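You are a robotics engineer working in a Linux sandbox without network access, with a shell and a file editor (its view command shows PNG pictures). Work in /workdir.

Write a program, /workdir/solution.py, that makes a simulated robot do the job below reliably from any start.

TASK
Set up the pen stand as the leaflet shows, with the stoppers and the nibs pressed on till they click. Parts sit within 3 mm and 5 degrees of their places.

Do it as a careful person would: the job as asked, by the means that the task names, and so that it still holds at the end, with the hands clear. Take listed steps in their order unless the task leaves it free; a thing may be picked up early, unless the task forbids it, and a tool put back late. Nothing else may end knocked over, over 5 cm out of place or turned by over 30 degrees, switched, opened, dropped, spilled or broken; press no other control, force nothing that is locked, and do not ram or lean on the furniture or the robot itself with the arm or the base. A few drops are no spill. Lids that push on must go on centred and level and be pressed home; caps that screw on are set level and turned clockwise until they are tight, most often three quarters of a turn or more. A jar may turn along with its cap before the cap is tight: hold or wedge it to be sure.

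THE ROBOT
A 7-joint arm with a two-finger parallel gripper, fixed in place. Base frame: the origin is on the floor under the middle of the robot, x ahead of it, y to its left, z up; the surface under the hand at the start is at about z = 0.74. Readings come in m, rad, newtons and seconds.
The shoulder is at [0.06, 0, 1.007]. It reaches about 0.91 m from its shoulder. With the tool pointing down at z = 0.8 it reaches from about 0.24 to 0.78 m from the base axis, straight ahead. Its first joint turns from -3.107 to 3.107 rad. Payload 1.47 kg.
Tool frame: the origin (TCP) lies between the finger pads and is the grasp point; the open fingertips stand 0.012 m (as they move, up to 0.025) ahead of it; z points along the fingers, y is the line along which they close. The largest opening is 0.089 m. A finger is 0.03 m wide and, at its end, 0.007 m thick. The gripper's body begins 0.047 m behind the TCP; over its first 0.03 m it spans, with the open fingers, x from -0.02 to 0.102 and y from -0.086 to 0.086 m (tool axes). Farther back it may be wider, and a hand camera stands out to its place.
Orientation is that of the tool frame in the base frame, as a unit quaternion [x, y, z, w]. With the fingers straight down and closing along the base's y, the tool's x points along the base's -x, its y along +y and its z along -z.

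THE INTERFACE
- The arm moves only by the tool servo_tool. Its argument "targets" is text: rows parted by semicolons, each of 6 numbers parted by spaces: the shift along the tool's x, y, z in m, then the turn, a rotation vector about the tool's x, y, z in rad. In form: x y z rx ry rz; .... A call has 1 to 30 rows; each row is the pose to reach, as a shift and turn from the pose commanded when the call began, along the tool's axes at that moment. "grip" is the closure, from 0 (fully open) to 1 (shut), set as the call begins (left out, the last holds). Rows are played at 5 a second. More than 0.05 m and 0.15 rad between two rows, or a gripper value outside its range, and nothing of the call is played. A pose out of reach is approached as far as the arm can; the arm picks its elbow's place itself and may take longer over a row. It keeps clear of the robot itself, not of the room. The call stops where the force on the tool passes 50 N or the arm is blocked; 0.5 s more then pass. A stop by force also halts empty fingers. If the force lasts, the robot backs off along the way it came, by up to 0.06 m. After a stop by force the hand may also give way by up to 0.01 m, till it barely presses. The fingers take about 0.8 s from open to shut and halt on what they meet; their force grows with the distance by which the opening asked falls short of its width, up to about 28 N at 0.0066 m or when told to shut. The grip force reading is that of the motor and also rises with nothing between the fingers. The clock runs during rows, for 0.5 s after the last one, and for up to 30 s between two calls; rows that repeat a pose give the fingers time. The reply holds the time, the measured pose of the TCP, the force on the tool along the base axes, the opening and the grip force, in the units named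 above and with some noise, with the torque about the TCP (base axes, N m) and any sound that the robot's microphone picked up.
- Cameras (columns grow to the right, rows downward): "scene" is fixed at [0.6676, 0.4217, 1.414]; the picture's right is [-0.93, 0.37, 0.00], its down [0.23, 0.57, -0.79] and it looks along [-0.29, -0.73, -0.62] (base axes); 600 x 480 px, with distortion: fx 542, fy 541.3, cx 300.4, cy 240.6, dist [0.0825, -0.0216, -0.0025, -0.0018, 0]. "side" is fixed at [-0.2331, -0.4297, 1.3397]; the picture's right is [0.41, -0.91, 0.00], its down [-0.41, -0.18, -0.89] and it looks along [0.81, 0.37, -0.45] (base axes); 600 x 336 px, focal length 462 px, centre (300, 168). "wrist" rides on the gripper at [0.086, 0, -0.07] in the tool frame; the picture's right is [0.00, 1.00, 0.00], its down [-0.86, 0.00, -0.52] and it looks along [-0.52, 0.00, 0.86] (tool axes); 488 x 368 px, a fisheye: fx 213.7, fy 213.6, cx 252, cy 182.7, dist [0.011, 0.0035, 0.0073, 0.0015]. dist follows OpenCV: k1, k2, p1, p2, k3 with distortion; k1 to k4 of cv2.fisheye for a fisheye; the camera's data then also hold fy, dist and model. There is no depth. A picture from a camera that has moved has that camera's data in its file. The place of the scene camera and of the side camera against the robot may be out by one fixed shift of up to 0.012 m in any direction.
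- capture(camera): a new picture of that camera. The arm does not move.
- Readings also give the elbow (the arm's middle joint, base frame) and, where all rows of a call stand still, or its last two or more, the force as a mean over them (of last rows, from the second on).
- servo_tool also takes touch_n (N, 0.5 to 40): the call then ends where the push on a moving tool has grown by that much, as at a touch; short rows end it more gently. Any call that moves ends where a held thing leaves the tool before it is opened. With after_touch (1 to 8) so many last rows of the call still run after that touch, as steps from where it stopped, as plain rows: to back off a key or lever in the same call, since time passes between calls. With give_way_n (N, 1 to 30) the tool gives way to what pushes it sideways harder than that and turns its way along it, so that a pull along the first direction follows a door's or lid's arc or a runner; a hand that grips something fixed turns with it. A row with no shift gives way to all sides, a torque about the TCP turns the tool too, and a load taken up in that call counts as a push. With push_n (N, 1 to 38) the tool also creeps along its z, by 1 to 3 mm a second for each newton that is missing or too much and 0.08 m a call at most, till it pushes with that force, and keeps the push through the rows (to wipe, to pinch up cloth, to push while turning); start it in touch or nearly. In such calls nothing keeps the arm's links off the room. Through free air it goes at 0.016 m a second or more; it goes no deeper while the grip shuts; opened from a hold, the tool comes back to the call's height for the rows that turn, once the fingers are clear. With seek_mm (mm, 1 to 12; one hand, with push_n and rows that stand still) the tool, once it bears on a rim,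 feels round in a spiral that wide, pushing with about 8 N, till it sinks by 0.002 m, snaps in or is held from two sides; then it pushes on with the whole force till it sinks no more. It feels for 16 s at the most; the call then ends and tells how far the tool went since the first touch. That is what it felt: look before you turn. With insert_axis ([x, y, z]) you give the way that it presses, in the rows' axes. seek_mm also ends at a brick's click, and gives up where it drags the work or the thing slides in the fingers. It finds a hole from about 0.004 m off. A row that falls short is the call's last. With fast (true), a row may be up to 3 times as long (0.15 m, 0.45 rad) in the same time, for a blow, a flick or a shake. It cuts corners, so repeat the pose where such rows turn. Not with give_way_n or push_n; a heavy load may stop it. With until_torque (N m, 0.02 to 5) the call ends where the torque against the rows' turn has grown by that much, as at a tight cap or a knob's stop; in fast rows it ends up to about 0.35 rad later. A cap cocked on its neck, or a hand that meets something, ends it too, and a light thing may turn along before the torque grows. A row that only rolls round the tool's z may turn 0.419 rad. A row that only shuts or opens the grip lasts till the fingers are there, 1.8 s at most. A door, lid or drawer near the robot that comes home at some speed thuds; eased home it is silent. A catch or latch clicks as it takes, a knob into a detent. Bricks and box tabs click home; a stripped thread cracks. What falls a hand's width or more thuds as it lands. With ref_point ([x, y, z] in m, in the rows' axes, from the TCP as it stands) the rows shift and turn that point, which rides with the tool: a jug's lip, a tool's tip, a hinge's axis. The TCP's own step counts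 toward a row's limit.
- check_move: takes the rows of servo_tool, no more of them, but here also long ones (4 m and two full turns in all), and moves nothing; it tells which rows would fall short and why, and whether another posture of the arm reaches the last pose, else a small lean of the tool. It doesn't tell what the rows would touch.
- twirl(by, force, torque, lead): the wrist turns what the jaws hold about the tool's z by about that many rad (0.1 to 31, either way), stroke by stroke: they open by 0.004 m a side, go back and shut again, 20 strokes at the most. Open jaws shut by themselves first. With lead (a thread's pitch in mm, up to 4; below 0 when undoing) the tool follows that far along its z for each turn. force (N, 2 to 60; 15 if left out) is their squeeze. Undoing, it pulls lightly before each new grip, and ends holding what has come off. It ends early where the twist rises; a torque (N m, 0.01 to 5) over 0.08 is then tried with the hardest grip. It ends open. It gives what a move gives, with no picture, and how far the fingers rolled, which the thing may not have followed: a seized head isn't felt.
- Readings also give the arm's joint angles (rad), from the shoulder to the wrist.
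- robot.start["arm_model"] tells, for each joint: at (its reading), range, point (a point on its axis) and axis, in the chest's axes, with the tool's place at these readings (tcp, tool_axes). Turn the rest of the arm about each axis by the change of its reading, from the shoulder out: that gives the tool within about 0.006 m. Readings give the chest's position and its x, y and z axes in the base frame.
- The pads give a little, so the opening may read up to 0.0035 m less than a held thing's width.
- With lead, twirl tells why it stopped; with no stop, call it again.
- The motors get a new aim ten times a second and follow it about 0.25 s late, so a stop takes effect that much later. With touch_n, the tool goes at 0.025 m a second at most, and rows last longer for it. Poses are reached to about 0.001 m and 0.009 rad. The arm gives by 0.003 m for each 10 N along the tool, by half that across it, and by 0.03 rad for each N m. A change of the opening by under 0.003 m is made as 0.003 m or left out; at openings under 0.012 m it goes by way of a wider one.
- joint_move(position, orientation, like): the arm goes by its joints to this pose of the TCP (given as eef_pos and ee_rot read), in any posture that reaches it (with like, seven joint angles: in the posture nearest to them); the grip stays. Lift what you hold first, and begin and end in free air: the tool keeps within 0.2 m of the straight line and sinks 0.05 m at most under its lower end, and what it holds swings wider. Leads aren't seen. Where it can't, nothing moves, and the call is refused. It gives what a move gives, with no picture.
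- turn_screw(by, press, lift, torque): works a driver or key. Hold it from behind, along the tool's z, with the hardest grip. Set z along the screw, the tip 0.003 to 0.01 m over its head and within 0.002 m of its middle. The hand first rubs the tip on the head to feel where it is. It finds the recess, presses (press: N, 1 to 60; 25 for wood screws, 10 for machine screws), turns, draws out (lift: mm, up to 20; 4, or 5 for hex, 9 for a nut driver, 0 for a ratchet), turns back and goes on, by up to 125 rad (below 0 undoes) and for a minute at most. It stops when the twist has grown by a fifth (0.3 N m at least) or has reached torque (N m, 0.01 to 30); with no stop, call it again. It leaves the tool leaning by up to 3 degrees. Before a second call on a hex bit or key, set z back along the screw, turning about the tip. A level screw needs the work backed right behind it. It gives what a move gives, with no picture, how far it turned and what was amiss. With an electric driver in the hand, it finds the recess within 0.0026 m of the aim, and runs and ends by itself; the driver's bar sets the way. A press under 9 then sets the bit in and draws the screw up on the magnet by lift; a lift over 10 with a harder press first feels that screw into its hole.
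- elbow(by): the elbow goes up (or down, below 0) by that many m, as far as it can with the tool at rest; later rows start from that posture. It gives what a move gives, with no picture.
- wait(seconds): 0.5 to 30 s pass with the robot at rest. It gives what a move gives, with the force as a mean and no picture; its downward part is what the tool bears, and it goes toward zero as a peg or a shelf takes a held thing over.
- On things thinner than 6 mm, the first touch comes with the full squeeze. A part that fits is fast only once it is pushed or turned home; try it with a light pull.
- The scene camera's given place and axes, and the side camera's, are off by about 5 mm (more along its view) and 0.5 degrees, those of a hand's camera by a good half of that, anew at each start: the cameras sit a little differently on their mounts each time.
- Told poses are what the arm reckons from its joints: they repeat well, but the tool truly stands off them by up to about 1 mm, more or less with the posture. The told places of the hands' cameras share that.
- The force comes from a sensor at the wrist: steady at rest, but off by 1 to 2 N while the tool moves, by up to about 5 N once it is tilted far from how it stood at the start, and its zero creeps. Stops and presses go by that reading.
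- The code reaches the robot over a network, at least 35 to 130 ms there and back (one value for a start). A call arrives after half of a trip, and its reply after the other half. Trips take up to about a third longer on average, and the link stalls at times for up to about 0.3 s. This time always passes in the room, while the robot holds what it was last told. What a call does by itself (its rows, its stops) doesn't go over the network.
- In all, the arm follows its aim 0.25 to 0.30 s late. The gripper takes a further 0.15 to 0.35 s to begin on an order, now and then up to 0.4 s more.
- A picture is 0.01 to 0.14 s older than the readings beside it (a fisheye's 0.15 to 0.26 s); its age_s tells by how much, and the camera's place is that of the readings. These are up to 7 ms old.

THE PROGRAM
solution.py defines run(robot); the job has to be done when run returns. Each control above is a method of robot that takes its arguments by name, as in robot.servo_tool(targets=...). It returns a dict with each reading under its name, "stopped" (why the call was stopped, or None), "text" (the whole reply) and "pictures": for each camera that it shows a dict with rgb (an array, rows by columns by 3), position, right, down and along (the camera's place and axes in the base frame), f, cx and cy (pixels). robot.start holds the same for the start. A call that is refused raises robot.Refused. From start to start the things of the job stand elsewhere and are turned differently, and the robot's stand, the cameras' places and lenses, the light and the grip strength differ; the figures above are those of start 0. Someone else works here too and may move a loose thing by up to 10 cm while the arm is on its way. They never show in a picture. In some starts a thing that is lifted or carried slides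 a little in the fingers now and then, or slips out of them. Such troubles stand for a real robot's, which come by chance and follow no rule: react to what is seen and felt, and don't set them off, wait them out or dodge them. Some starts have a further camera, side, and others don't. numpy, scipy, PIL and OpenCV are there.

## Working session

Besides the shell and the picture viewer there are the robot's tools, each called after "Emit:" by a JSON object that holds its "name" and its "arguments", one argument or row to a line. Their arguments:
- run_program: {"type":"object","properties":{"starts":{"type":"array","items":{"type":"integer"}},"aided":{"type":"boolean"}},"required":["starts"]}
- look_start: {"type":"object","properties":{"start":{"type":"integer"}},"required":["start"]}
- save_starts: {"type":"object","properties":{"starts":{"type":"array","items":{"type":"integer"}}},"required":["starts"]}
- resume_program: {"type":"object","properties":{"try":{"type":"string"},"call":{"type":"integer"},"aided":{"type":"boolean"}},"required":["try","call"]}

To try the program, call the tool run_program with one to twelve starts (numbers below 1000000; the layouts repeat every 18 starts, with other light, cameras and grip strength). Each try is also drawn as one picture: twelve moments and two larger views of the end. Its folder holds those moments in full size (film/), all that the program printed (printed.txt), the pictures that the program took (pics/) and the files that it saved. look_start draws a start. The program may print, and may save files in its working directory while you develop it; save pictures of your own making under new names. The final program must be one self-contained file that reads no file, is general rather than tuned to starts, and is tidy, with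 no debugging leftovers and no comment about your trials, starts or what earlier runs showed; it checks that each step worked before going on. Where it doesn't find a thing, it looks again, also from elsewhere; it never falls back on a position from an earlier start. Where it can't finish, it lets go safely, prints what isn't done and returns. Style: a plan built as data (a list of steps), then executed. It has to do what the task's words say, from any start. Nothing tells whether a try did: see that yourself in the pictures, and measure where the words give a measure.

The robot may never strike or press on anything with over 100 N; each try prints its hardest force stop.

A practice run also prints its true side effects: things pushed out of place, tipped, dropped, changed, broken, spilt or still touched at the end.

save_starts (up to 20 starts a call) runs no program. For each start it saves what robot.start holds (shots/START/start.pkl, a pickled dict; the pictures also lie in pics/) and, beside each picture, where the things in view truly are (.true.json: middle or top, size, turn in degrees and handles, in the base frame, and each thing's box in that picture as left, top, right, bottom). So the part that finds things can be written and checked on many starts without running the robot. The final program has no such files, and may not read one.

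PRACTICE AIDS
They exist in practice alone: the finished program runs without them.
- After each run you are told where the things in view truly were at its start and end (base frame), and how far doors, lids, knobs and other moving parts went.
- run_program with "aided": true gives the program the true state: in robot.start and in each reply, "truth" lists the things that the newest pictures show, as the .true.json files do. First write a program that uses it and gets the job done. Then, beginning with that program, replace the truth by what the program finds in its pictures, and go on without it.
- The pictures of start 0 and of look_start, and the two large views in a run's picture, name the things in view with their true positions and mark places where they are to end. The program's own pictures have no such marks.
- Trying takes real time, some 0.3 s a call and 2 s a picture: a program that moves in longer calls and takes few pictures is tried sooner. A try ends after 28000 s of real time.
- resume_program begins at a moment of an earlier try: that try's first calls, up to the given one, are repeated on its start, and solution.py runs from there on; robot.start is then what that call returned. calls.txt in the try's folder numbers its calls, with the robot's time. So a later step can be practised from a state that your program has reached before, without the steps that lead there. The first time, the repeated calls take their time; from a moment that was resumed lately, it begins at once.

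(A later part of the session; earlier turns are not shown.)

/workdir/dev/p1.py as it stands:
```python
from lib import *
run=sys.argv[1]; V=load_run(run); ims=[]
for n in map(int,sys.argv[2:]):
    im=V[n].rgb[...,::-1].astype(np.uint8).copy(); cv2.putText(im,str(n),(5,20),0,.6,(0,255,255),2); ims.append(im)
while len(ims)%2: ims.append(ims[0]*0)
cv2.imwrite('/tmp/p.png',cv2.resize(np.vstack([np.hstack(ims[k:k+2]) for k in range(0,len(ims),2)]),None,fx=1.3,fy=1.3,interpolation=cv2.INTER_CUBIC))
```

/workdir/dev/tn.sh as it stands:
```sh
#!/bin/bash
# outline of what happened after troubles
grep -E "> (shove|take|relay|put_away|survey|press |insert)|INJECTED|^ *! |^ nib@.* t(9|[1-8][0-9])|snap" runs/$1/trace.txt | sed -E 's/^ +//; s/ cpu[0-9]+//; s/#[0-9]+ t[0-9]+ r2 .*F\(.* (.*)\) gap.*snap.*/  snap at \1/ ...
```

Emit:
{"name": "run_program", "arguments": {
  "starts": [304,305,306,307,308,309,310,311,312,313,314,315]
}}

```text
start 304: the program ran to its end; ended at 491 s after 286 calls; force stops 0; side effects: none; picture: runs/047_start304/film.png
truly, at the start (base frame, m): slate stand base middle [0.648, 0.178, 0.779], turned -86.0 degrees; china inkwell middle [0.624, 0.321, 0.766], turned 71.0 degrees; black pen holder middle [0.653, 0.033, 0.82], turned 94.0 degrees; china inkwell middle [0.766, 0.3, 0.76], turned -85.0 degrees; red pen holder middle [0.703, 0.036, 0.82], turned 94.0 degrees; brass stopper middle [0.486, -0.038, 0.755], turned -90.0 degrees; gilt nib middle [0.553, 0.026, 0.799], turned -86.0 degrees; brass stopper middle [0.515, 0.119, 0.764], turned -161.0 degrees; gilt nib middle [0.603, 0.029, 0.799], turned -86.0 degrees; clear pane middle [0.605, -0.495, 0.777], turned -90.0 degrees; nib block middle [0.628,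 0.031, 0.768], turned -86.0 degrees
truly, at the end (base frame, m): slate stand base middle [0.648, 0.178, 0.779], turned -86.0 degrees; china inkwell middle [0.629, 0.206, 0.776], turned 61.0 degrees; black pen holder middle [0.673, 0.244, 0.838], turned 113.0 degrees; china inkwell middle [0.633, 0.147, 0.776], turned -154.0 degrees; red pen holder middle [0.682, 0.116, 0.838], turned 78.0 degrees; brass stopper middle [0.633, 0.147, 0.8], turned 121.0 degrees; gilt nib middle [0.682, 0.116, 0.913], turned -88.0 degrees; brass stopper middle [0.629, 0.206, 0.8], turned -154.0 degrees; gilt nib middle [0.673, 0.244, 0.913], turned -87.0 degrees; nib block middle [0.628, 0.031, 0.768], turned -86.0 degrees; brown desk board middle [0.613, 0.175, 0.745], turned -86.0 degrees
The pen stand is set up.

start 305: the program ran to its end; ended at 427 s after 249 calls; force stops 0; side effects: none; picture: runs/047_start305/film.png
truly, at the start (base frame, m): slate stand base middle [0.69, 0.272, 0.778], turned 180.0 degrees; china inkwell middle [0.446, 0.321, 0.761], turned 75.0 degrees; black pen holder middle [0.655, 0.097, 0.82], turned 94.0 degrees; china inkwell middle [0.68, 0.387, 0.766], turned 94.0 degrees; red pen holder middle [0.705, 0.101, 0.82], turned 94.0 degrees; brass stopper middle [0.699, 0.176, 0.764], turned 66.0 degrees; gilt nib middle [0.555, 0.091, 0.799], turned -86.0 degrees; brass stopper middle [0.559, 0.296, 0.764], turned 2.0 degrees; gilt nib middle [0.605, 0.094, 0.799], turned -86.0 degrees; brown desk board middle [0.615, 0.24, 0.745], turned -86.0 degrees; nib block middle [0.63, 0.096, 0.768], turned -86.0 degrees
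truly, at the end (base frame, m): slate stand base middle [0.691, 0.272, 0.778], turned 180.0 degrees; china inkwell middle [0.66, 0.288, 0.776], turned 25.0 degrees; black pen holder middle [0.756, 0.242, 0.836], turned 104.0 degrees; china inkwell middle [0.721, 0.288, 0.775], turned 87.0 degrees; red pen holder middle [0.628, 0.243, 0.839], turned 104.0 degrees; brass stopper middle [0.721, 0.288, 0.798], turned 72.0 degrees; gilt nib middle [0.629, 0.243, 0.913], turned 179.0 degrees; brass stopper middle [0.661, 0.288, 0.8], turned -2.0 degrees; gilt nib middle [0.757, 0.242, 0.911], turned -179.0 degrees; nib block middle [0.63, 0.096, 0.768], turned -86.0 degrees; brown desk board middle [0.615, 0.24, 0.745], turned -86.0 degrees
The pen stand is set up.

start 306: the program ran to its end; ended at 387 s after 226 calls; force stops 0; side effects: none; picture: runs/047_start306/film.png
truly, at the start (base frame, m): slate stand base middle [0.592, -0.115, 0.779], turned 132.0 degrees; china inkwell middle [0.717, -0.08, 0.766], turned 95.0 degrees; black pen holder middle [0.453, -0.23, 0.82], turned 48.0 degrees; china inkwell middle [0.427, -0.035, 0.766], turned 60.0 degrees; red pen holder middle [0.49, -0.263, 0.82], turned 48.0 degrees; brass stopper middle [0.573, -0.245, 0.764], turned -41.0 degrees; gilt nib middle [0.379, -0.163, 0.799], turned -132.0 degrees; brass stopper middle [0.504, 0.003, 0.764], turned 4.0 degrees; gilt nib middle [0.416, -0.196, 0.799], turned -132.0 degrees; nib block middle [0.434, -0.213, 0.768], turned -132.0 degrees; brown desk board middle [0.528, -0.102, 0.745], turned -132.0 degrees
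truly, at the end (base frame, m): slate stand base middle [0.592, -0.115, 0.779], turned 132.0 degrees; china inkwell middle [0.624, -0.126, 0.776], turned 92.0 degrees; black pen holder middle [0.613, -0.182, 0.838], turned 62.0 degrees; china inkwell middle [0.584, -0.082, 0.776], turned 57.0 degrees; red pen holder middle [0.527, -0.087, 0.838], turned 67.0 degrees; brass stopper middle [0.624, -0.126, 0.8], turned -28.0 degrees; gilt nib middle [0.527, -0.087, 0.913], turned 131.0 degrees; brass stopper middle [0.584, -0.082, 0.8], turned -3.0 degrees; gilt nib middle [0.613, -0.182, 0.913], turned 134.0 degrees; brown desk board middle [0.528, -0.102, 0.745], turned -132.0 degrees; nib block middle [0.434, -0.213, 0.768], turned -132.0 degrees
The pen stand is set up.

start 307: the program ran to its end; ended at 580 s after 320 calls; force stops 0; side effects: none; picture: runs/047_start307/film.png
truly, at the start (base frame, m): slate stand base middle [0.66, 0.152, 0.779], turned 90.0 degrees; china inkwell middle [0.659, 0.279, 0.766], turned -174.0 degrees; black pen holder middle [0.647, 0.031, 0.82], turned 90.0 degrees; china inkwell middle [0.736, 0.304, 0.766], turned -48.0 degrees; red pen holder middle [0.697, 0.031, 0.82], turned 90.0 degrees; brass stopper middle [0.451, 0.336, 0.752], turned 71.0 degrees; gilt nib middle [0.547, 0.031, 0.799], turned -90.0 degrees; brass stopper middle [0.513, 0.153, 0.764], turned -179.0 degrees; gilt nib middle [0.597, 0.031, 0.799], turned -90.0 degrees; nib block middle [0.622, 0.031, 0.768], turned -90.0 degrees; clear pane middle [0.605, -0.495, 0.777], turned -90.0 degrees
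truly, at the end (base frame, m): slate stand base middle [0.659, 0.152, 0.779], turned 90.0 degrees; china inkwell middle [0.674, 0.122, 0.776], turned 172.0 degrees; black pen holder middle [0.629, 0.088, 0.838], turned 83.0 degrees; china inkwell middle [0.674, 0.182, 0.776], turned -35.0 degrees; red pen holder middle [0.629, 0.216, 0.838], turned 103.0 degrees; brass stopper middle [0.674, 0.182, 0.801], turned 150.0 degrees; gilt nib middle [0.629, 0.216, 0.913], turned 89.0 degrees; brass stopper middle [0.674, 0.122, 0.8], turned 173.0 degrees; gilt nib middle [0.629, 0.088, 0.913], turned 91.0 degrees; nib block middle [0.621, 0.031, 0.768], turned -90.0 degrees; brown desk board middle [0.616, 0.176, 0.745], turned -90.0 degrees
Looking again: the inkwell is no longer between the fingers
Looking again: the stopper is no longer between the fingers
The pen stand is set up.

start 308: the program ran to its end; ended at 827 s after 380 calls; force stops 0; side effects: none; picture: runs/047_start308/film.png
truly, at the start (base frame, m): slate stand base middle [0.636, 0.315, 0.779], turned -89.0 degrees; china inkwell middle [0.773, 0.442, 0.76], turned 85.0 degrees; black pen holder middle [0.634, 0.17, 0.82], turned 91.0 degrees; china inkwell middle [0.641, 0.463, 0.766], turned 80.0 degrees; red pen holder middle [0.684, 0.171, 0.82], turned 91.0 degrees; brass stopper middle [0.475, 0.279, 0.764], turned 149.0 degrees; gilt nib middle [0.534, 0.168, 0.799], turned -89.0 degrees; brass stopper middle [0.531, 0.334, 0.764], turned 121.0 degrees; gilt nib middle [0.584, 0.169, 0.799], turned -89.0 degrees; nib block middle [0.609, 0.17, 0.768], turned -89.0 degrees
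truly, at the end (base frame, m): slate stand base middle [0.636, 0.315, 0.779], turned -89.0 degrees; china inkwell middle [0.619, 0.344, 0.776], turned -173.0 degrees; black pen holder middle [0.665, 0.379, 0.838], turned -104.0 degrees; china inkwell middle [0.621, 0.284, 0.776], turned 167.0 degrees; red pen holder middle [0.667, 0.251, 0.838], turned 96.0 degrees; brass stopper middle [0.621, 0.284, 0.8], turned 135.0 degrees; gilt nib middle [0.667, 0.251, 0.913], turned -88.0 degrees; brass stopper middle [0.619, 0.344, 0.8], turned 115.0 degrees; gilt nib middle [0.665, 0.379, 0.913], turned -89.0 degrees; nib block middle [0.609, 0.17, 0.768], turned -89.0 degrees; brown desk board middle [0.601, 0.314, 0.745], turned -89.0 degrees
Looking again: the inkwell is no longer between the fingers
Looking again: the red holder is not where it was
Looking again: the nib is not where it was
The pen stand is set up.

start 309: the program ran to its end; ended at 384 s after 221 calls; force stops 0; side effects: none; picture: runs/047_start309/film.png
truly, at the start (base frame, m): slate stand base middle [0.535, 0.233, 0.779], turned 7.0 degrees; china inkwell middle [0.382, 0.254, 0.766], turned -73.0 degrees; black pen holder middle [0.55, 0.141, 0.82], turned 100.0 degrees; china inkwell middle [0.483, 0.408, 0.766], turned -45.0 degrees; red pen holder middle [0.599, 0.15, 0.82], turned 100.0 degrees; brass stopper middle [0.395, 0.186, 0.764], turned -90.0 degrees; gilt nib middle [0.452, 0.124, 0.799], turned -80.0 degrees; brass stopper middle [0.426, 0.328, 0.764], turned -28.0 degrees; gilt nib middle [0.501, 0.133, 0.799], turned -80.0 degrees; brown desk board middle [0.496, 0.279, 0.745], turned -80.0 degrees; nib block middle [0.525, 0.137, 0.768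], turned -80.0 degrees
truly, at the end (base frame, m): slate stand base middle [0.535, 0.233, 0.779], turned 7.0 degrees; china inkwell middle [0.507, 0.213, 0.776], turned -86.0 degrees; black pen holder middle [0.467, 0.254, 0.838], turned 116.0 degrees; china inkwell middle [0.566, 0.22, 0.776], turned -85.0 degrees; red pen holder middle [0.594, 0.271, 0.838], turned 111.0 degrees; brass stopper middle [0.507, 0.213, 0.8], turned -93.0 degrees; gilt nib middle [0.594, 0.271, 0.913], turned 7.0 degrees; brass stopper middle [0.566, 0.22, 0.8], turned -50.0 degrees; gilt nib middle [0.467, 0.254, 0.913], turned 8.0 degrees; nib block middle [0.526, 0.137, 0.768], turned -80.0 degrees; brown desk board middle [0.496, 0.279, 0.745], turned -80.0 degrees; leaflet middle [0.819, 0.191, 0.873], turned -94.0 degrees
The pen stand is set up.

start 310: the program ran to its end; ended at 451 s after 267 calls; force stops 0; side effects: none; picture: runs/047_start310/film.png
truly, at the start (base frame, m): slate stand base middle [0.643, 0.1, 0.779], turned 91.0 degrees; china inkwell middle [0.775, 0.048, 0.76], turned 126.0 degrees; black pen holder middle [0.639, -0.022, 0.82], turned 90.0 degrees; china inkwell middle [0.498, 0.255, 0.766], turned 145.0 degrees; red pen holder middle [0.689, -0.022, 0.82], turned 90.0 degrees; brass stopper middle [0.595, 0.279, 0.764], turned -13.0 degrees; gilt nib middle [0.539, -0.022, 0.799], turned -90.0 degrees; brass stopper middle [0.529, 0.135, 0.764], turned 100.0 degrees; gilt nib middle [0.589, -0.022, 0.799], turned -90.0 degrees
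truly, at the end (base frame, m): slate stand base middle [0.643, 0.1, 0.779], turned 91.0 degrees; china inkwell middle [0.658, 0.129, 0.776], turned 145.0 degrees; black pen holder middle [0.613, 0.035, 0.838], turned 102.0 degrees; china inkwell middle [0.659, 0.069, 0.776], turned 120.0 degrees; red pen holder middle [0.612, 0.163, 0.838], turned 105.0 degrees; brass stopper middle [0.658, 0.129, 0.8], turned -33.0 degrees; gilt nib middle [0.612, 0.163, 0.913], turned 90.0 degrees; brass stopper middle [0.659, 0.069, 0.8], turned 87.0 degrees; gilt nib middle [0.613, 0.035, 0.913], turned 91.0 degrees; brown desk board middle [0.609, 0.123, 0.745], turned -90.0 degrees; nib block middle [0.614, -0.022, 0.768], turned -90.0 degrees
The pen stand is set up.

start 311: the program ran to its end; ended at 393 s after 232 calls; force stops 0; side effects: none; picture: runs/047_start311/film.png
truly, at the start (base frame, m): slate stand base middle [0.633, 0.28, 0.779], turned -62.0 degrees; china inkwell middle [0.491, 0.19, 0.766], turned 170.0 degrees; black pen holder middle [0.658, 0.051, 0.82], turned 97.0 degrees; china inkwell middle [0.497, 0.315, 0.766], turned 55.0 degrees; red pen holder middle [0.707, 0.057, 0.82], turned 97.0 degrees; brass stopper middle [0.506, 0.039, 0.764], turned 5.0 degrees; gilt nib middle [0.558, 0.04, 0.799], turned -83.0 degrees; brass stopper middle [0.557, 0.139, 0.764], turned -101.0 degrees; gilt nib middle [0.608, 0.046, 0.799], turned -83.0 degrees; clear pane middle [0.605, -0.445, 0.777], turned -90.0 degrees; clear pane middle [0.647, -0.445, 0.777], turned -90.0 degrees
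truly, at the end (base frame, m): slate stand base middle [0.633, 0.28, 0.779], turned -62.0 degrees; china inkwell middle [0.633, 0.245, 0.776], turned -148.0 degrees; black pen holder middle [0.63, 0.351, 0.838], turned 123.0 degrees; china inkwell middle [0.605, 0.299, 0.776], turned 49.0 degrees; red pen holder middle [0.689, 0.237, 0.838], turned 113.0 degrees; brass stopper middle [0.633, 0.245, 0.8], turned 22.0 degrees; gilt nib middle [0.689, 0.237, 0.913], turned -63.0 degrees; brass stopper middle [0.605, 0.299, 0.8], turned -86.0 degrees; gilt nib middle [0.63, 0.351, 0.913], turned -63.0 degrees; nib block middle [0.633, 0.048, 0.768], turned -83.0 degrees; brown desk board middle [0.611, 0.192, 0.745], turned -83.0 degrees
The pen stand is set up.

start 312: the program ran to its end; ended at 511 s after 287 calls; force stops 0; side effects: none; picture: runs/047_start312/film.png
truly, at the start (base frame, m): slate stand base middle [0.625, -0.122, 0.779], turned -144.0 degrees; china inkwell middle [0.44, 0.026, 0.76], turned -139.0 degrees; black pen holder middle [0.492, -0.198, 0.82], turned 47.0 degrees; china inkwell middle [0.72, -0.018, 0.766], turned 47.0 degrees; red pen holder middle [0.529, -0.232, 0.82], turned 47.0 degrees; brass stopper middle [0.782, -0.053, 0.756], turned 140.0 degrees; gilt nib middle [0.419, -0.13, 0.799], turned -133.0 degrees; brass stopper middle [0.539, -0.029, 0.764], turned 78.0 degrees; gilt nib middle [0.455, -0.164, 0.799], turned -133.0 degrees; brown desk board middle [0.568, -0.071, 0.745], turned -133.0 degrees; nib block middle [0.474, -0.181, 0.768], turned -133.0 degrees
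truly, at the end (base frame, m): slate stand base middle [0.625, -0.122, 0.779], turned -144.0 degrees; china inkwell middle [0.591, -0.127, 0.776], turned -12.0 degrees; black pen holder middle [0.694, -0.108, 0.838], turned 61.0 degrees; china inkwell middle [0.639, -0.091, 0.776], turned 34.0 degrees; red pen holder middle [0.59, -0.184, 0.838], turned 57.0 degrees; brass stopper middle [0.591, -0.127, 0.8], turned 60.0 degrees; gilt nib middle [0.59, -0.184, 0.913], turned -143.0 degrees; brass stopper middle [0.639, -0.091, 0.8], turned 69.0 degrees; gilt nib middle [0.694, -0.108, 0.913], turned -144.0 degrees; brown desk board middle [0.568, -0.071, 0.745], turned -133.0 degrees; nib block middle [0.473, -0.181, 0.768], turned -133.0 degrees
Looking again: the stopper did not stay as it was put down
The pen stand is set up.

start 313: the program ran to its end; ended at 625 s after 343 calls; force stops 0; side effects: none; picture: runs/047_start313/film.png
truly, at the start (base frame, m): slate stand base middle [0.634, 0.353, 0.779], turned -82.0 degrees; china inkwell middle [0.762, 0.308, 0.761], turned 93.0 degrees; black pen holder middle [0.649, 0.209, 0.82], turned 98.0 degrees; china inkwell middle [0.75, 0.485, 0.761], turned -66.0 degrees; red pen holder middle [0.698, 0.216, 0.82], turned 98.0 degrees; brass stopper middle [0.609, 0.504, 0.764], turned -161.0 degrees; gilt nib middle [0.55, 0.195, 0.799], turned -82.0 degrees; brass stopper middle [0.522, 0.315, 0.764], turned -76.0 degrees; gilt nib middle [0.599, 0.202, 0.799], turned -82.0 degrees
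truly, at the end (base frame, m): slate stand base middle [0.634, 0.353, 0.779], turned -82.0 degrees; china inkwell middle [0.613, 0.38, 0.776], turned 78.0 degrees; black pen holder middle [0.654, 0.421, 0.838], turned 118.0 degrees; china inkwell middle [0.622, 0.321, 0.776], turned -86.0 degrees; red pen holder middle [0.672, 0.294, 0.838], turned 108.0 degrees; brass stopper middle [0.621, 0.321, 0.8], turned -174.0 degrees; gilt nib middle [0.672, 0.294, 0.913], turned -82.0 degrees; brass stopper middle [0.613, 0.38, 0.8], turned -73.0 degrees; gilt nib middle [0.654, 0.421, 0.913], turned -81.0 degrees; nib block middle [0.624, 0.206, 0.768], turned -82.0 degrees; brown desk board middle [0.599, 0.348, 0.745], turned -82.0 degrees
Looking again: the inkwell did not stay as it was put down
The pen stand is set up.

start 314: the program ran to its end; ended at 538 s after 291 calls; force stops 0; side effects: none; picture: runs/047_start314/film.png
truly, at the start (base frame, m): slate stand base middle [0.611, 0.213, 0.779], turned -91.0 degrees; china inkwell middle [0.59, 0.338, 0.766], turned 166.0 degrees; black pen holder middle [0.604, 0.068, 0.82], turned 89.0 degrees; china inkwell middle [0.687, 0.346, 0.766], turned -174.0 degrees; red pen holder middle [0.654, 0.067, 0.82], turned 89.0 degrees; brass stopper middle [0.416, 0.359, 0.751], turned 24.0 degrees; gilt nib middle [0.504, 0.07, 0.799], turned -91.0 degrees; brass stopper middle [0.475, 0.155, 0.764], turned -19.0 degrees; gilt nib middle [0.554, 0.069, 0.799], turned -91.0 degrees; nib block middle [0.579, 0.069, 0.768], turned -91.0 degrees; brown desk board middle [0.576, 0.214, 0.745], turned -91.0 degrees
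truly, at the end (base frame, m): slate stand base middle [0.611, 0.213, 0.779], turned -91.0 degrees; china inkwell middle [0.594, 0.184, 0.776], turned 177.0 degrees; black pen holder middle [0.641, 0.276, 0.838], turned 104.0 degrees; china inkwell middle [0.595, 0.243, 0.776], turned 179.0 degrees; red pen holder middle [0.64, 0.148, 0.838], turned 98.0 degrees; brass stopper middle [0.594, 0.184, 0.8], turned 88.0 degrees; gilt nib middle [0.64, 0.148, 0.913], turned -90.0 degrees; brass stopper middle [0.595, 0.243, 0.8], turned -19.0 degrees; gilt nib middle [0.641, 0.276, 0.913], turned -90.0 degrees; nib block middle [0.579, 0.069, 0.768], turned -91.0 degrees; brown desk board middle [0.576, 0.214, 0.745], turned -91.0 degrees
Looking again: the inkwell is not where it was
The pen stand is set up.

start 315: the program ran to its end; ended at 414 s after 250 calls; force stops 0; side effects: none; picture: runs/047_start315/film.png
truly, at the start (base frame, m): slate stand base middle [0.652, 0.112, 0.779], turned -179.0 degrees; china inkwell middle [0.446, 0.227, 0.76], turned 105.0 degrees; black pen holder middle [0.653, 0.002, 0.82], turned 92.0 degrees; china inkwell middle [0.598, 0.316, 0.766], turned 18.0 degrees; red pen holder middle [0.703, 0.004, 0.82], turned 92.0 degrees; brass stopper middle [0.502, 0.142, 0.764], turned -51.0 degrees; gilt nib middle [0.553, 0.0, 0.799], turned -88.0 degrees; brass stopper middle [0.621, 0.235, 0.764], turned 27.0 degrees; gilt nib middle [0.603, 0.001, 0.799], turned -88.0 degrees; brown desk board middle [0.618, 0.147, 0.745], turned -88.0 degrees; nib block middle [0.628, 0.002, 0.768], turned -88.0 degrees
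truly, at the end (base frame, m): slate stand base middle [0.652, 0.112, 0.779], turned -179.0 degrees; china inkwell middle [0.622, 0.127, 0.776], turned -1.0 degrees; black pen holder middle [0.717, 0.082, 0.838], turned 96.0 degrees; china inkwell middle [0.682, 0.128, 0.776], turned -2.0 degrees; red pen holder middle [0.588, 0.081, 0.838], turned 100.0 degrees; brass stopper middle [0.622, 0.127, 0.8], turned -64.0 degrees; gilt nib middle [0.588, 0.081, 0.913], turned -180.0 degrees; brass stopper middle [0.682, 0.128, 0.8], turned 14.0 degrees; gilt nib middle [0.717, 0.082, 0.913], turned 180.0 degrees; nib block middle [0.628, 0.002, 0.768], turned -88.0 degrees; brown desk board middle [0.618, 0.147, 0.745], turned -88.0 degrees
The pen stand is set up.
```

```bash
cd /workdir; for s in 307 308; do echo "== $s"; dev/tn.sh 047_start$s 130 | grep -v "^> insert\|^> press" | head -50; done; for s in $(seq 304 315); do echo -n "$s:$(grep -c snap runs/047_start$s/trace.txt) "; done
```

```text
== 307
> survey 0
> take inkwell@(658.5 279.6 766.6) t0.0 h90 T(cost 1.0 pick (658.5 279.6 791.1)t180 goal (676.1 122.6 759.8)t0 w41.6) True
> take inkwell@(736.5 304.0 766.6) t0.0 h90 T(cost 3.1 pick (732.9 302.3 793.0)t168 goal (675.5 182.3 759.8)t0 w41.6) True
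!  the inkwell is no longer between the fingers
> survey 1
> take inkwell@(736.2 305.9 766.5) t0.0 h90 T(cost 3.1 pick (732.6 304.2 793.0)t168 goal (676.1 182.3 759.8)t0 w41.6) True
> take stopper@(513.2 153.2 764.0) t0.0 h90 T(cost 0.0 pick (513.2 153.2 788.3)t180 goal (675.5 122.3 785.9)t0 w14.8) True
  snap at 21.5
> relay stopper@(450.8 336.3 752.0) t112.6 h-140 T(cost 11.4 pick (434.7 322.9 768.3)t169 goal (515.6 151.7 756.9)t51 w14.8)
> take stopper@(450.8 336.3 752.0) t112.6 h-140 T(cost 11.4 pick (434.7 322.9 768.3)t169 goal (515.6 151.7 756.9)t51 w14.8) True
!  the stopper is no longer between the fingers
> survey 2
> take stopper@(473.5 358.5 754.1) t0.0 h90 T(cost 0.3 pick (473.5 358.5 780.9)t180 goal (675.6 183.0 786.0)t0 w14.8) True
#176 t343 r1 grip=0.704 (673.3 181.7 822.4) lean0 j(-0.2 0.1 1.0 -0.0) F(0.0 -0.2 0.1) gap25.9 gf0  ['heard: snap']
> take stopper@(674.9 181.7 800.0) t0.1 h65 T(cost 0.0 pick (674.9 181.7 824.2)t180 goal (674.9 181.7 786.0)t0 w14.8) False
> take black holder@(647.0 31.4 820.5) t0.0 h-90 T(cost 0.0 pick (647.0 31.4 883.3)t180 goal (629.9 87.6 773.8)t0 w12.2) True
> take red holder@(696.9 31.2 820.5) t0.0 h-90 T(cost 0.0 pick (696.9 31.2 883.3)t180 goal (629.2 215.8 773.9)t0 w12.2) True
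> take nib@(597.1 31.1 799.0) t0.0 h-90 T(cost 2.7 pick (597.1 31.1 809.3)t180 goal (628.5 87.6 894.4)t0 w8.0) True
  snap at 14.6
> take nib@(547.3 31.3 799.0) t0.0 h-90 T(cost 2.6 pick (547.3 31.3 809.3)t180 goal (628.6 215.7 894.5)t0 w8.0) True
  snap at 14.5
> survey 2
== 308
> survey 0
> take inkwell@(641.6 462.4 766.2) t0.0 h90 T(cost 3.1 pick (638.6 459.9 792.7)t168 goal (619.4 344.0 759.8)t0 w41.6) True
!  the inkwell is no longer between the fingers
> survey 1
> relay inkwell@(772.3 441.1 760.7) t88.7 h-7 T(cost 14.0 pick (769.5 437.2 776.7)t146 goal (482.6 68.5 756.2)t76 w41.6)
> take inkwell@(772.3 441.1 760.7) t88.7 h-7 T(cost 14.0 pick (769.5 437.2 776.7)t146 goal (482.6 68.5 756.2)t76 w41.6) True
!  the red holder is not where it was
> survey 2
> put_away 
> relay inkwell@(500.5 38.0 761.4) t90.6 h-39 T(cost 8.4 pick (515.3 26.0 773.6)t137 goal (495.0 43.6 740.0)t0 w41.6)
> take inkwell@(500.5 38.0 761.4) t90.6 h-39 T(cost 8.4 pick (515.3 26.0 773.6)t137 goal (495.0 43.6 740.0)t0 w41.6) True
> take inkwell@(495.5 42.6 756.5) t0.0 h130 T(cost 1.0 pick (495.5 42.6 780.9)t180 goal (619.5 344.0 759.7)t0 w41.6) True
> relay inkwell@(631.8 476.6 766.6) t180.0 h90 T(cost 17.9 pick (618.3 477.8 775.8)t114 goal (482.6 68.7 756.2)t76 w41.6)
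> take inkwell@(631.8 476.6 766.6) t180.0 h90 T(cost 17.9 pick (618.3 477.8 775.8)t114 goal (482.6 68.7 756.2)t76 w41.6) True
> relay inkwell@(496.3 59.9 760.8) t75.7 h-38 T(cost 6.1 pick (510.5 48.7 775.6)t140 goal (495.0 43.6 740.0)t0 w41.6)
> take inkwell@(496.3 59.9 760.8) t75.7 h-38 T(cost 6.1 pick (510.5 48.7 775.6)t140 goal (495.0 43.6 740.0)t0 w41.6) True
> take inkwell@(495.4 43.6 756.5) t0.0 h-35 T(cost 1.0 pick (495.4 43.6 780.9)t180 goal (620.5 283.5 759.7)t0 w41.6) True
> take stopper@(530.7 333.5 764.1) t0.0 h90 T(cost 0.0 pick (530.7 333.5 788.3)t180 goal (619.9 343.6 785.7)t0 w14.8) True
  snap at 25.1
> take stopper@(474.6 278.7 763.9) t0.0 h90 T(cost 0.0 pick (474.6 278.7 788.2)t180 goal (620.7 283.9 785.7)t0 w14.8) True
  snap at 19.8
> take black holder@(633.6 169.2 820.5) t0.0 h-89 T(cost 1.2 pick (636.6 170.0 883.1)t168 goal (664.7 378.6 773.7)t0 w12.2) True
> take red holder@(683.6 169.9 820.5) t0.0 h-89 T(cost 0.0 pick (683.6 169.9 883.4)t180 goal (667.0 250.9 773.7)t0 w12.2) True
> take nib@(634.3 171.3 799.0) t0.0 h-80 T(cost 3.9 pick (631.1 168.6 811.8)t168 goal (664.8 378.9 894.3)t0 w8.0) True
!  the nib is not where it was
> survey 3
nib@(530.0 163.2 799.5) t17.8 h-88
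> take nib@(583.5 168.1 799.0) t0.0 h-88 T(cost 3.9 pick (580.6 165.1 811.9)t168 goal (665.1 379.0 894.3)t0 w8.0) True
  snap at 14.3
> take nib@(530.0 163.2 799.5) t17.8 h-88 T(cost 5.2 pick (530.3 163.8 813.6)t162 goal (667.2 250.6 894.4)t0 w8.0) True
  snap at 15.0
> survey 3
304:4 305:4 306:4 307:4 308:4 309:4 310:4 311:4 312:4 313:4 314:4 315:4 
```

```bash
cd /workdir; awk '/> survey/{f=1} /^> advance/{f=0} f && !/#|look_for|^ *>/{print} /> survey/{print}' runs/047_start308/trace.txt | cut -c1-170 | sed -n 1,75p; grep -n -B12 "red holder is not where" runs/047_start308/trace.txt | head -24 | cut -c1-150
```

```text
> survey 0 cpu0
 confirm 0.04 e0.36 inkwell@(621.3 344.9 776.4) t0.0 h-89
 confirm 0.03 e0.38 inkwell@(621.9 283.0 776.4) t0.0 h-89
 confirm 0.01 e0.24 black holder@(664.8 379.0 838.4) t0.1 h-89
 confirm 0.01 e0.26 red holder@(666.6 251.2 838.4) t0.6 h-89
 confirm 0.12 e0.57 nib@(685.1 169.7 799.0) t0.0 h91
 confirm 0.13 e0.57 nib@(685.2 169.7 798.4) t0.1 h91
 confirm 0.35 e0.55 nib@(634.1 168.9 799.0) t0.0 h91
 confirm 0.38 e0.59 nib@(634.0 168.9 798.9) t0.9 h91
 confirm 0.04 e0.28 black holder@(584.4 168.0 820.5) t0.0 h91
 confirm 0.01 e0.21 red holder@(534.0 165.6 820.5) t0.0 h91
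 confirm 0.74 e0.89 nib@(533.6 167.1 799.0) t0.0 h-89
 confirm 0.71 e0.87 nib@(583.6 168.1 799.0) t0.0 h-89
 confirm 0.79 e0.88 black holder@(633.5 169.4 820.6) t0.0 h-89
 confirm 0.82 e0.88 red holder@(683.4 170.2 820.5) t0.0 h-89
 confirm 0.76 e0.85 inkwell@(641.6 462.4 766.2) t0.0 h90
 confirm 0.68 e0.85 inkwell@(772.1 441.1 761.0) t88.8 h-7
 confirm 0.82 e0.85 stopper@(530.8 333.5 764.1) t0.0 h90
 confirm 0.81 e0.83 stopper@(474.7 278.6 764.0) t0.0 h90
 mount (0.9 2.9 -1.0) (-0.05 -0.43 -0.13) placed ['base'] complete True
 board@(601.1 313.5 744.9) t0.0 h91
 base@(636.0 314.3 752.9) t0.0 h-89
 block@(608.6 168.6 765.0) t0.0 h91
 leaflet@(892.0 243.9 871.8) t0.0 h-86
 inkwell@(641.6 462.4 766.2) t0.0 h90
 inkwell@(772.1 441.1 761.0) t88.8 h-7
 stopper@(474.7 278.6 764.0) t0.0 h90
 stopper@(530.8 333.5 764.1) t0.0 h90
 black holder@(633.5 169.4 820.6) t0.0 h-89
 red holder@(683.4 170.2 820.5) t0.0 h-89
 nib@(533.6 167.1 799.0) t0.0 h-89
 nib@(583.6 168.1 799.0) t0.0 h-89
> survey 1 cpu143
 confirm 0.03 e0.32 inkwell@(621.4 344.5 776.2) t0.0 h-89
 confirm 0.03 e0.38 inkwell@(621.5 283.7 776.3) t0.0 h-89
 confirm 0.01 e0.25 black holder@(665.3 378.9 838.2) t0.3 h-89
 confirm 0.01 e0.23 red holder@(666.4 250.6 838.2) t0.6 h-89
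 confirm 0.12 e0.52 nib@(684.9 169.7 799.0) t0.0 h91
 confirm 0.13 e0.56 nib@(684.8 169.6 798.3) t0.4 h91
 confirm 0.40 e0.59 nib@(634.2 168.9 799.0) t0.0 h91
 confirm 0.41 e0.59 nib@(634.2 168.9 798.5) t1.0 h91
 confirm 0.04 e0.28 black holder@(584.6 168.2 820.5) t0.0 h91
 confirm 0.01 e0.20 red holder@(533.4 165.5 820.5) t0.0 h91
 confirm 0.77 e0.95 nib@(533.6 167.2 799.0) t0.0 h-89
 confirm 0.72 e0.87 nib@(583.6 168.1 799.0) t0.0 h-89
 confirm 0.81 e0.90 black holder@(633.4 169.4 820.6) t0.0 h-89
 confirm 0.82 e0.89 red holder@(683.4 170.0 820.5) t0.0 h-89
 confirm 0.69 e0.78 inkwell@(631.5 476.7 766.5) t180.0 h90
 confirm 0.68 e0.85 inkwell@(772.3 441.1 760.7) t88.7 h-7
 confirm 0.83 e0.86 stopper@(530.7 333.5 764.1) t0.0 h90
 confirm 0.81 e0.83 stopper@(474.7 278.6 763.9) t0.0 h90
 mount (0.9 2.4 -1.0) (-0.07 -0.44 -0.12) placed ['base'] complete True
 board@(601.0 313.4 745.0) t0.0 h91
 base@(636.0 314.3 752.7) t0.0 h-89
 block@(608.4 168.5 765.0) t0.0 h91
 leaflet@(892.0 244.1 871.8) t0.0 h-86
 inkwell@(772.3 441.1 760.7) t88.7 h-7
 inkwell@(631.5 476.7 766.5) t180.0 h90
 stopper@(530.7 333.5 764.1) t0.0 h90
 stopper@(474.7 278.6 763.9) t0.0 h90
 black holder@(633.4 169.4 820.6) t0.0 h-89
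 red holder@(683.4 170.0 820.5) t0.0 h-89
 nib@(533.6 167.2 799.0) t0.0 h-89
 nib@(583.6 168.1 799.0) t0.0 h-89
> survey 2 cpu224
 confirm 0.03 e0.34 inkwell@(622.0 343.9 776.3) t0.0 h-89
 confirm 0.04 e0.38 inkwell@(621.7 284.1 776.3) t0.0 h-89
 confirm 0.00 e0.27 black holder@(664.2 378.9 838.3) t0.7 h-89
 confirm 0.01 e0.30 red holder@(666.4 250.6 838.3) t0.5 h-89
 confirm 0.12 e0.40 nib@(683.8 171.4 799.0) t0.0 h91
 confirm 0.13 e0.39 nib@(683.1 170.7 799.4) t7.8 h91
 confirm 0.31 e0.45 nib@(635.3 168.9 799.0) t0.0 h91
 confirm 0.34 e0.48 nib@(634.0 169.5 799.6) t8.6 h91
 confirm 0.03 e0.22 black holder@(585.4 167.0 820.5) t0.0 h91
 confirm 0.01 e0.18 red holder@(533.1 168.3 820.5) t0.0 h91
144-     hold (20.9 0.2 7.9) (-0.851 -0.008 0.526) inkwell@(772.0 443.0 805.2) t90.3 h-3
145-    = True
146-    hold (20.9 0.2 7.9) (-0.851 -0.008 0.526) inkwell@(772.0 443.0 805.2) t90.3 h-3
147-   > set_down (482.6 68.5 756.2)t76 (490.4 62.1 775.8)t136 cpu213
148-    #53 t147 r30  (499.3 76.3 873.1) lean45 j(0.2 -1.3 0.7 -0.9) F(0.6 0.4 0.8) gap42.0 gf28  
149-    #54 t149 r7  (490.2 63.3 821.3) lean46 j(0.2 -1.5 0.7 -0.7) F(0.6 0.4 0.7) gap42.0 gf27  
150-    > inspect_hold  cpu221
151-     #55 capture
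152-     refit 0.65 moved(-0.4 0.5 0.1) inkwell@(495.3 59.4 804.9) t75.9 h-39
153-     hold (21.3 0.4 7.3) (-0.850 -0.007 0.526) inkwell@(495.3 59.4 804.9) t75.9 h-39
154-    > check_surroundings  cpu222
155-     colour red holder 0.49 -0.37 0.89 428
156:     !  the red holder is not where it was
157:    !  the red holder is not where it was
158:   !  the red holder is not where it was
159:  !  the red holder is not where it was
160: !  the red holder is not where it was
```

```bash
cd /workdir; awk '/> survey 2/{f=1} f&&/^> advance/{exit} f && !/look_for/{print}' runs/047_start308/trace.txt | cut -c1-130 | sed -n '1,12p;23,50p'; awk '/> survey 3/{f=1} f&&/^> advance/{exit} f && /nib/{print}' runs/047_start308/trace.txt | cut -c1-130; grep -A8 "take nib@(634.3" runs/047_start308/trace.txt | cut -c1-130;  grep -A14 "take nib@(530.0" runs/047_start308/trace.txt | cut -c1-130
```

```text
> survey 2 cpu224
 #57 t158 r30  (603.7 228.8 965.2) lean0 j(0.2 -0.1 1.2 -2.3) F(-0.1 0.1 -0.2) gap41.7 gf27  
 #58 capture
 #59 t162 r17  (603.1 349.7 964.5) lean0 j(0.0 -0.0 1.4 -0.8) F(-0.4 -0.3 -0.4) gap41.7 gf27  
 #60 capture
 #61 t166 r17  (602.8 229.8 965.8) lean0 j(-0.3 0.1 1.2 0.7) F(-0.4 0.3 -0.4) gap41.7 gf27  
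 #62 capture
 #63 t170 r17  (603.9 349.5 964.9) lean0 j(-0.5 0.3 1.4 2.3) F(-0.2 0.1 -0.3) gap41.7 gf26  
 #64 capture
 confirm 0.03 e0.34 inkwell@(622.0 343.9 776.3) t0.0 h-89
 confirm 0.04 e0.38 inkwell@(621.7 284.1 776.3) t0.0 h-89
 confirm 0.00 e0.27 black holder@(664.2 378.9 838.3) t0.7 h-89
 confirm 0.30 e0.55 nib@(583.4 168.1 798.9) t0.5 h-89
 confirm 0.70 e0.82 black holder@(633.5 169.1 820.5) t0.0 h-89
 confirm 0.35 e0.56 red holder@(683.0 170.0 820.5) t0.0 h-89
 confirm 0.35 e0.57 red holder@(683.0 170.1 820.6) t0.1 h-89
 confirm 0.41 e0.58 inkwell@(632.1 476.6 766.5) t180.0 h90
 confirm 0.20 e0.33 inkwell@(634.0 468.6 772.3) t103.0 h108
 confirm 0.11 e0.22 inkwell@(639.9 475.3 770.1) t63.1 h-175
 confirm 0.12 e0.24 inkwell@(623.4 481.0 768.4) t63.9 h-36
 confirm 0.17 e0.31 inkwell@(636.7 470.9 771.2) t90.2 h137
 confirm 0.83 e0.86 stopper@(530.8 333.8 764.1) t0.0 h90
 confirm 0.51 e0.67 stopper@(474.5 278.8 764.0) t0.0 h90
 confirm 0.07 e0.16 stopper@(749.2 104.2 756.0) t50.8 h-136
 confirm 0.17 e0.42 red holder@(679.2 173.5 830.6) t9.0 h0
 #65 t206 r24  (502.1 119.7 965.5) lean0 j(-0.4 -0.0 1.1 0.0) F(-0.3 0.2 -0.4) gap41.7 gf26  
 #66 capture
 #67 t210 r17  (682.4 139.8 966.2) lean0 j(-0.5 0.3 1.4 1.4) F(-0.1 0.6 -0.2) gap41.7 gf27  
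 #68 t211 relbow by=0.2 (682.8 139.3 966.3) lean0 j(-0.4 0.2 1.3 1.5) F(-0.2 -0.1 -0.3) gap41.7 gf26  
 #69 capture
 #70 t218 r30  (599.8 385.6 966.3) lean0 j(0.3 -0.2 1.4 -1.5) F(-0.3 0.0 0.0) gap41.7 gf27  
 #71 t219 r4  (599.1 385.6 964.5) lean0 j(0.3 -0.2 1.4 -1.5) F(-0.3 0.3 -0.3) gap41.7 gf26  
 #72 capture
 #73 t226 r30  (526.5 441.1 965.5) lean1 j(-0.2 0.1 1.4 1.6) F(-0.1 0.2 -0.6) gap41.7 gf27  
 #74 t229 r12  (503.0 459.5 964.8) lean0 j(-0.4 0.2 1.3 2.6) F(-0.6 0.2 -0.4) gap41.7 gf27  
 #75 capture
 confirm 0.05 e0.36 inkwell@(621.8 343.5 776.2) t0.0 h-89
 confirm 0.05 e0.33 inkwell@(622.5 284.3 776.2) t0.0 h-89
 confirm 0.01 e0.26 black holder@(664.2 378.9 838.1) t0.6 h-89
 confirm 0.00 e0.22 red holder@(667.1 250.6 838.2) t0.1 h-89
 confirm 0.04 e0.29 nib@(664.4 376.6 913.3) t0.4 h-44
 confirm 0.08 e0.36 nib@(667.8 249.7 913.3) t0.8 h-89
 confirm 0.10 e0.31 nib@(684.0 170.7 799.0) t0.0 h91
 confirm 0.15 e0.44 nib@(680.5 176.7 799.1) t18.8 h90
 confirm 0.07 e0.31 nib@(632.6 169.2 799.0) t0.0 h91
 confirm 0.47 e0.58 nib@(531.7 166.3 799.0) t0.0 h-89
 confirm 0.73 e0.85 nib@(530.0 163.2 799.5) t17.8 h-88
 confirm 0.73 e0.90 nib@(583.5 168.1 799.0) t0.0 h-88
 nib@(530.0 163.2 799.5) t17.8 h-88
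 nib@(583.5 168.1 799.0) t0.0 h-88
  > take nib@(634.3 171.3 799.0) t0.0 h-80 T(cost 3.9 pick (631.1 168.6 811.8)t168 place (661.2 376.8 926.1)t168 goal (664.8 378.9
   #290 t655 r1 grip=0.775 (666.1 250.6 946.3) lean0 j(0.0 -0.0 1.3 0.0) F(0.3 -0.4 0.4) gap20.1 gf0  
   #291 t659 r14  (630.6 169.0 856.4) lean12 j(0.1 0.1 0.7 -0.5) F(0.9 0.5 0.5) gap20.1 gf0  
   #292 capture
   refit 0.33 moved(-0.6 -0.6 0.0) nib@(633.6 170.8 799.0) t0.0 h-80
   confirm 0.10 
   !  the nib is not where it was
  !  the nib is not where it was
 !  the nib is not where it was
  > take nib@(530.0 163.2 799.5) t17.8 h-88 T(cost 5.2 pick (530.3 163.8 813.6)t162 place (670.6 254.2 926.6)t180 goal (667.2 250.
   #338 t747 r1 grip=0.775 (661.4 375.4 968.9) lean11 j(-0.1 0.1 1.2 -0.3) F(0.8 0.3 0.2) gap20.4 gf0  
   #339 t751 r14  (530.2 164.2 858.3) lean18 j(-0.1 0.4 0.4 -0.8) F(1.5 0.8 0.5) gap20.4 gf0  
   #340 capture
   refit 0.83 moved(-0.4 1.1 0.0) nib@(529.8 164.0 799.5) t17.9 h-88
   confirm 0.77 
   > check_surroundings  cpu869
   #341 t752 r3  (530.1 164.3 839.0) lean18 j(-0.1 0.4 0.4 -0.8) F(1.1 0.4 0.3) gap20.4 gf0  
   #342 t754 r7 touch_n=4 (530.2 164.3 813.2) lean18 j(-0.0 0.4 0.3 -0.9) F(1.6 0.7 0.6) gap20.4 gf0  
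   #343 t756 r1 grip=1 (530.2 164.3 813.3) lean18 j(-0.0 0.4 0.3 -0.9) F(1.3 0.5 0.6) gap8.0 gf28  
   #344 t758 r6  (530.2 164.7 857.9) lean18 j(-0.1 0.3 0.4 -0.8) F(1.3 0.8 0.2) gap8.0 gf28  
   > inspect_hold  cpu872
    #345 capture
    hold (-4.5 0.0 32.0) (-0.005 -0.000 -1.000) nib@(529.9 164.3 844.1) t17.9 h-88
   = True
```

```bash
cd /workdir; python3 dev/p1.py 047_start308 55 58 62 66;  awk '/> survey 2/{f=1} f&&/^> advance/{exit} f && /^ (nib|red|black|block|inkw|mount)/{print}' runs/047_start308/trace.txt | cut -c1-130; awk '/> survey 2/{f=1} f&&/^> advance/{exit} f && /confirm.* nib@\(5[23]/{print}' runs/047_start308/trace.txt | cut -c1-130
```

```text
 mount (1.5 2.1 -0.6) (-0.10 -0.55 -0.12) placed ['base'] complete True
 block@(608.5 168.7 765.0) t0.0 h91
 inkwell@(631.8 476.6 766.6) t180.0 h90
 black holder@(633.6 169.2 820.5) t0.0 h-89
 red holder@(683.6 169.9 820.5) t0.0 h-89
 nib@(634.3 171.3 799.0) t0.0 h-80
 nib@(583.4 168.2 799.0) t0.0 h-89
 confirm 0.40 e0.69 nib@(533.2 167.3 799.0) t0.0 h-90
 confirm 0.40 e0.68 nib@(533.4 167.4 799.3) t0.6 h-89
 confirm 0.49 e0.72 nib@(533.1 167.3 799.0) t0.0 h-89
 confirm 0.50 e0.74 nib@(533.5 167.4 799.3) t1.2 h-89
 confirm 0.30 e0.61 nib@(533.3 167.2 799.0) t0.0 h-89
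 confirm 0.30 e0.62 nib@(533.4 167.2 798.9) t0.9 h-89
 confirm 0.33 e0.63 nib@(533.4 166.9 799.0) t0.0 h-100
```

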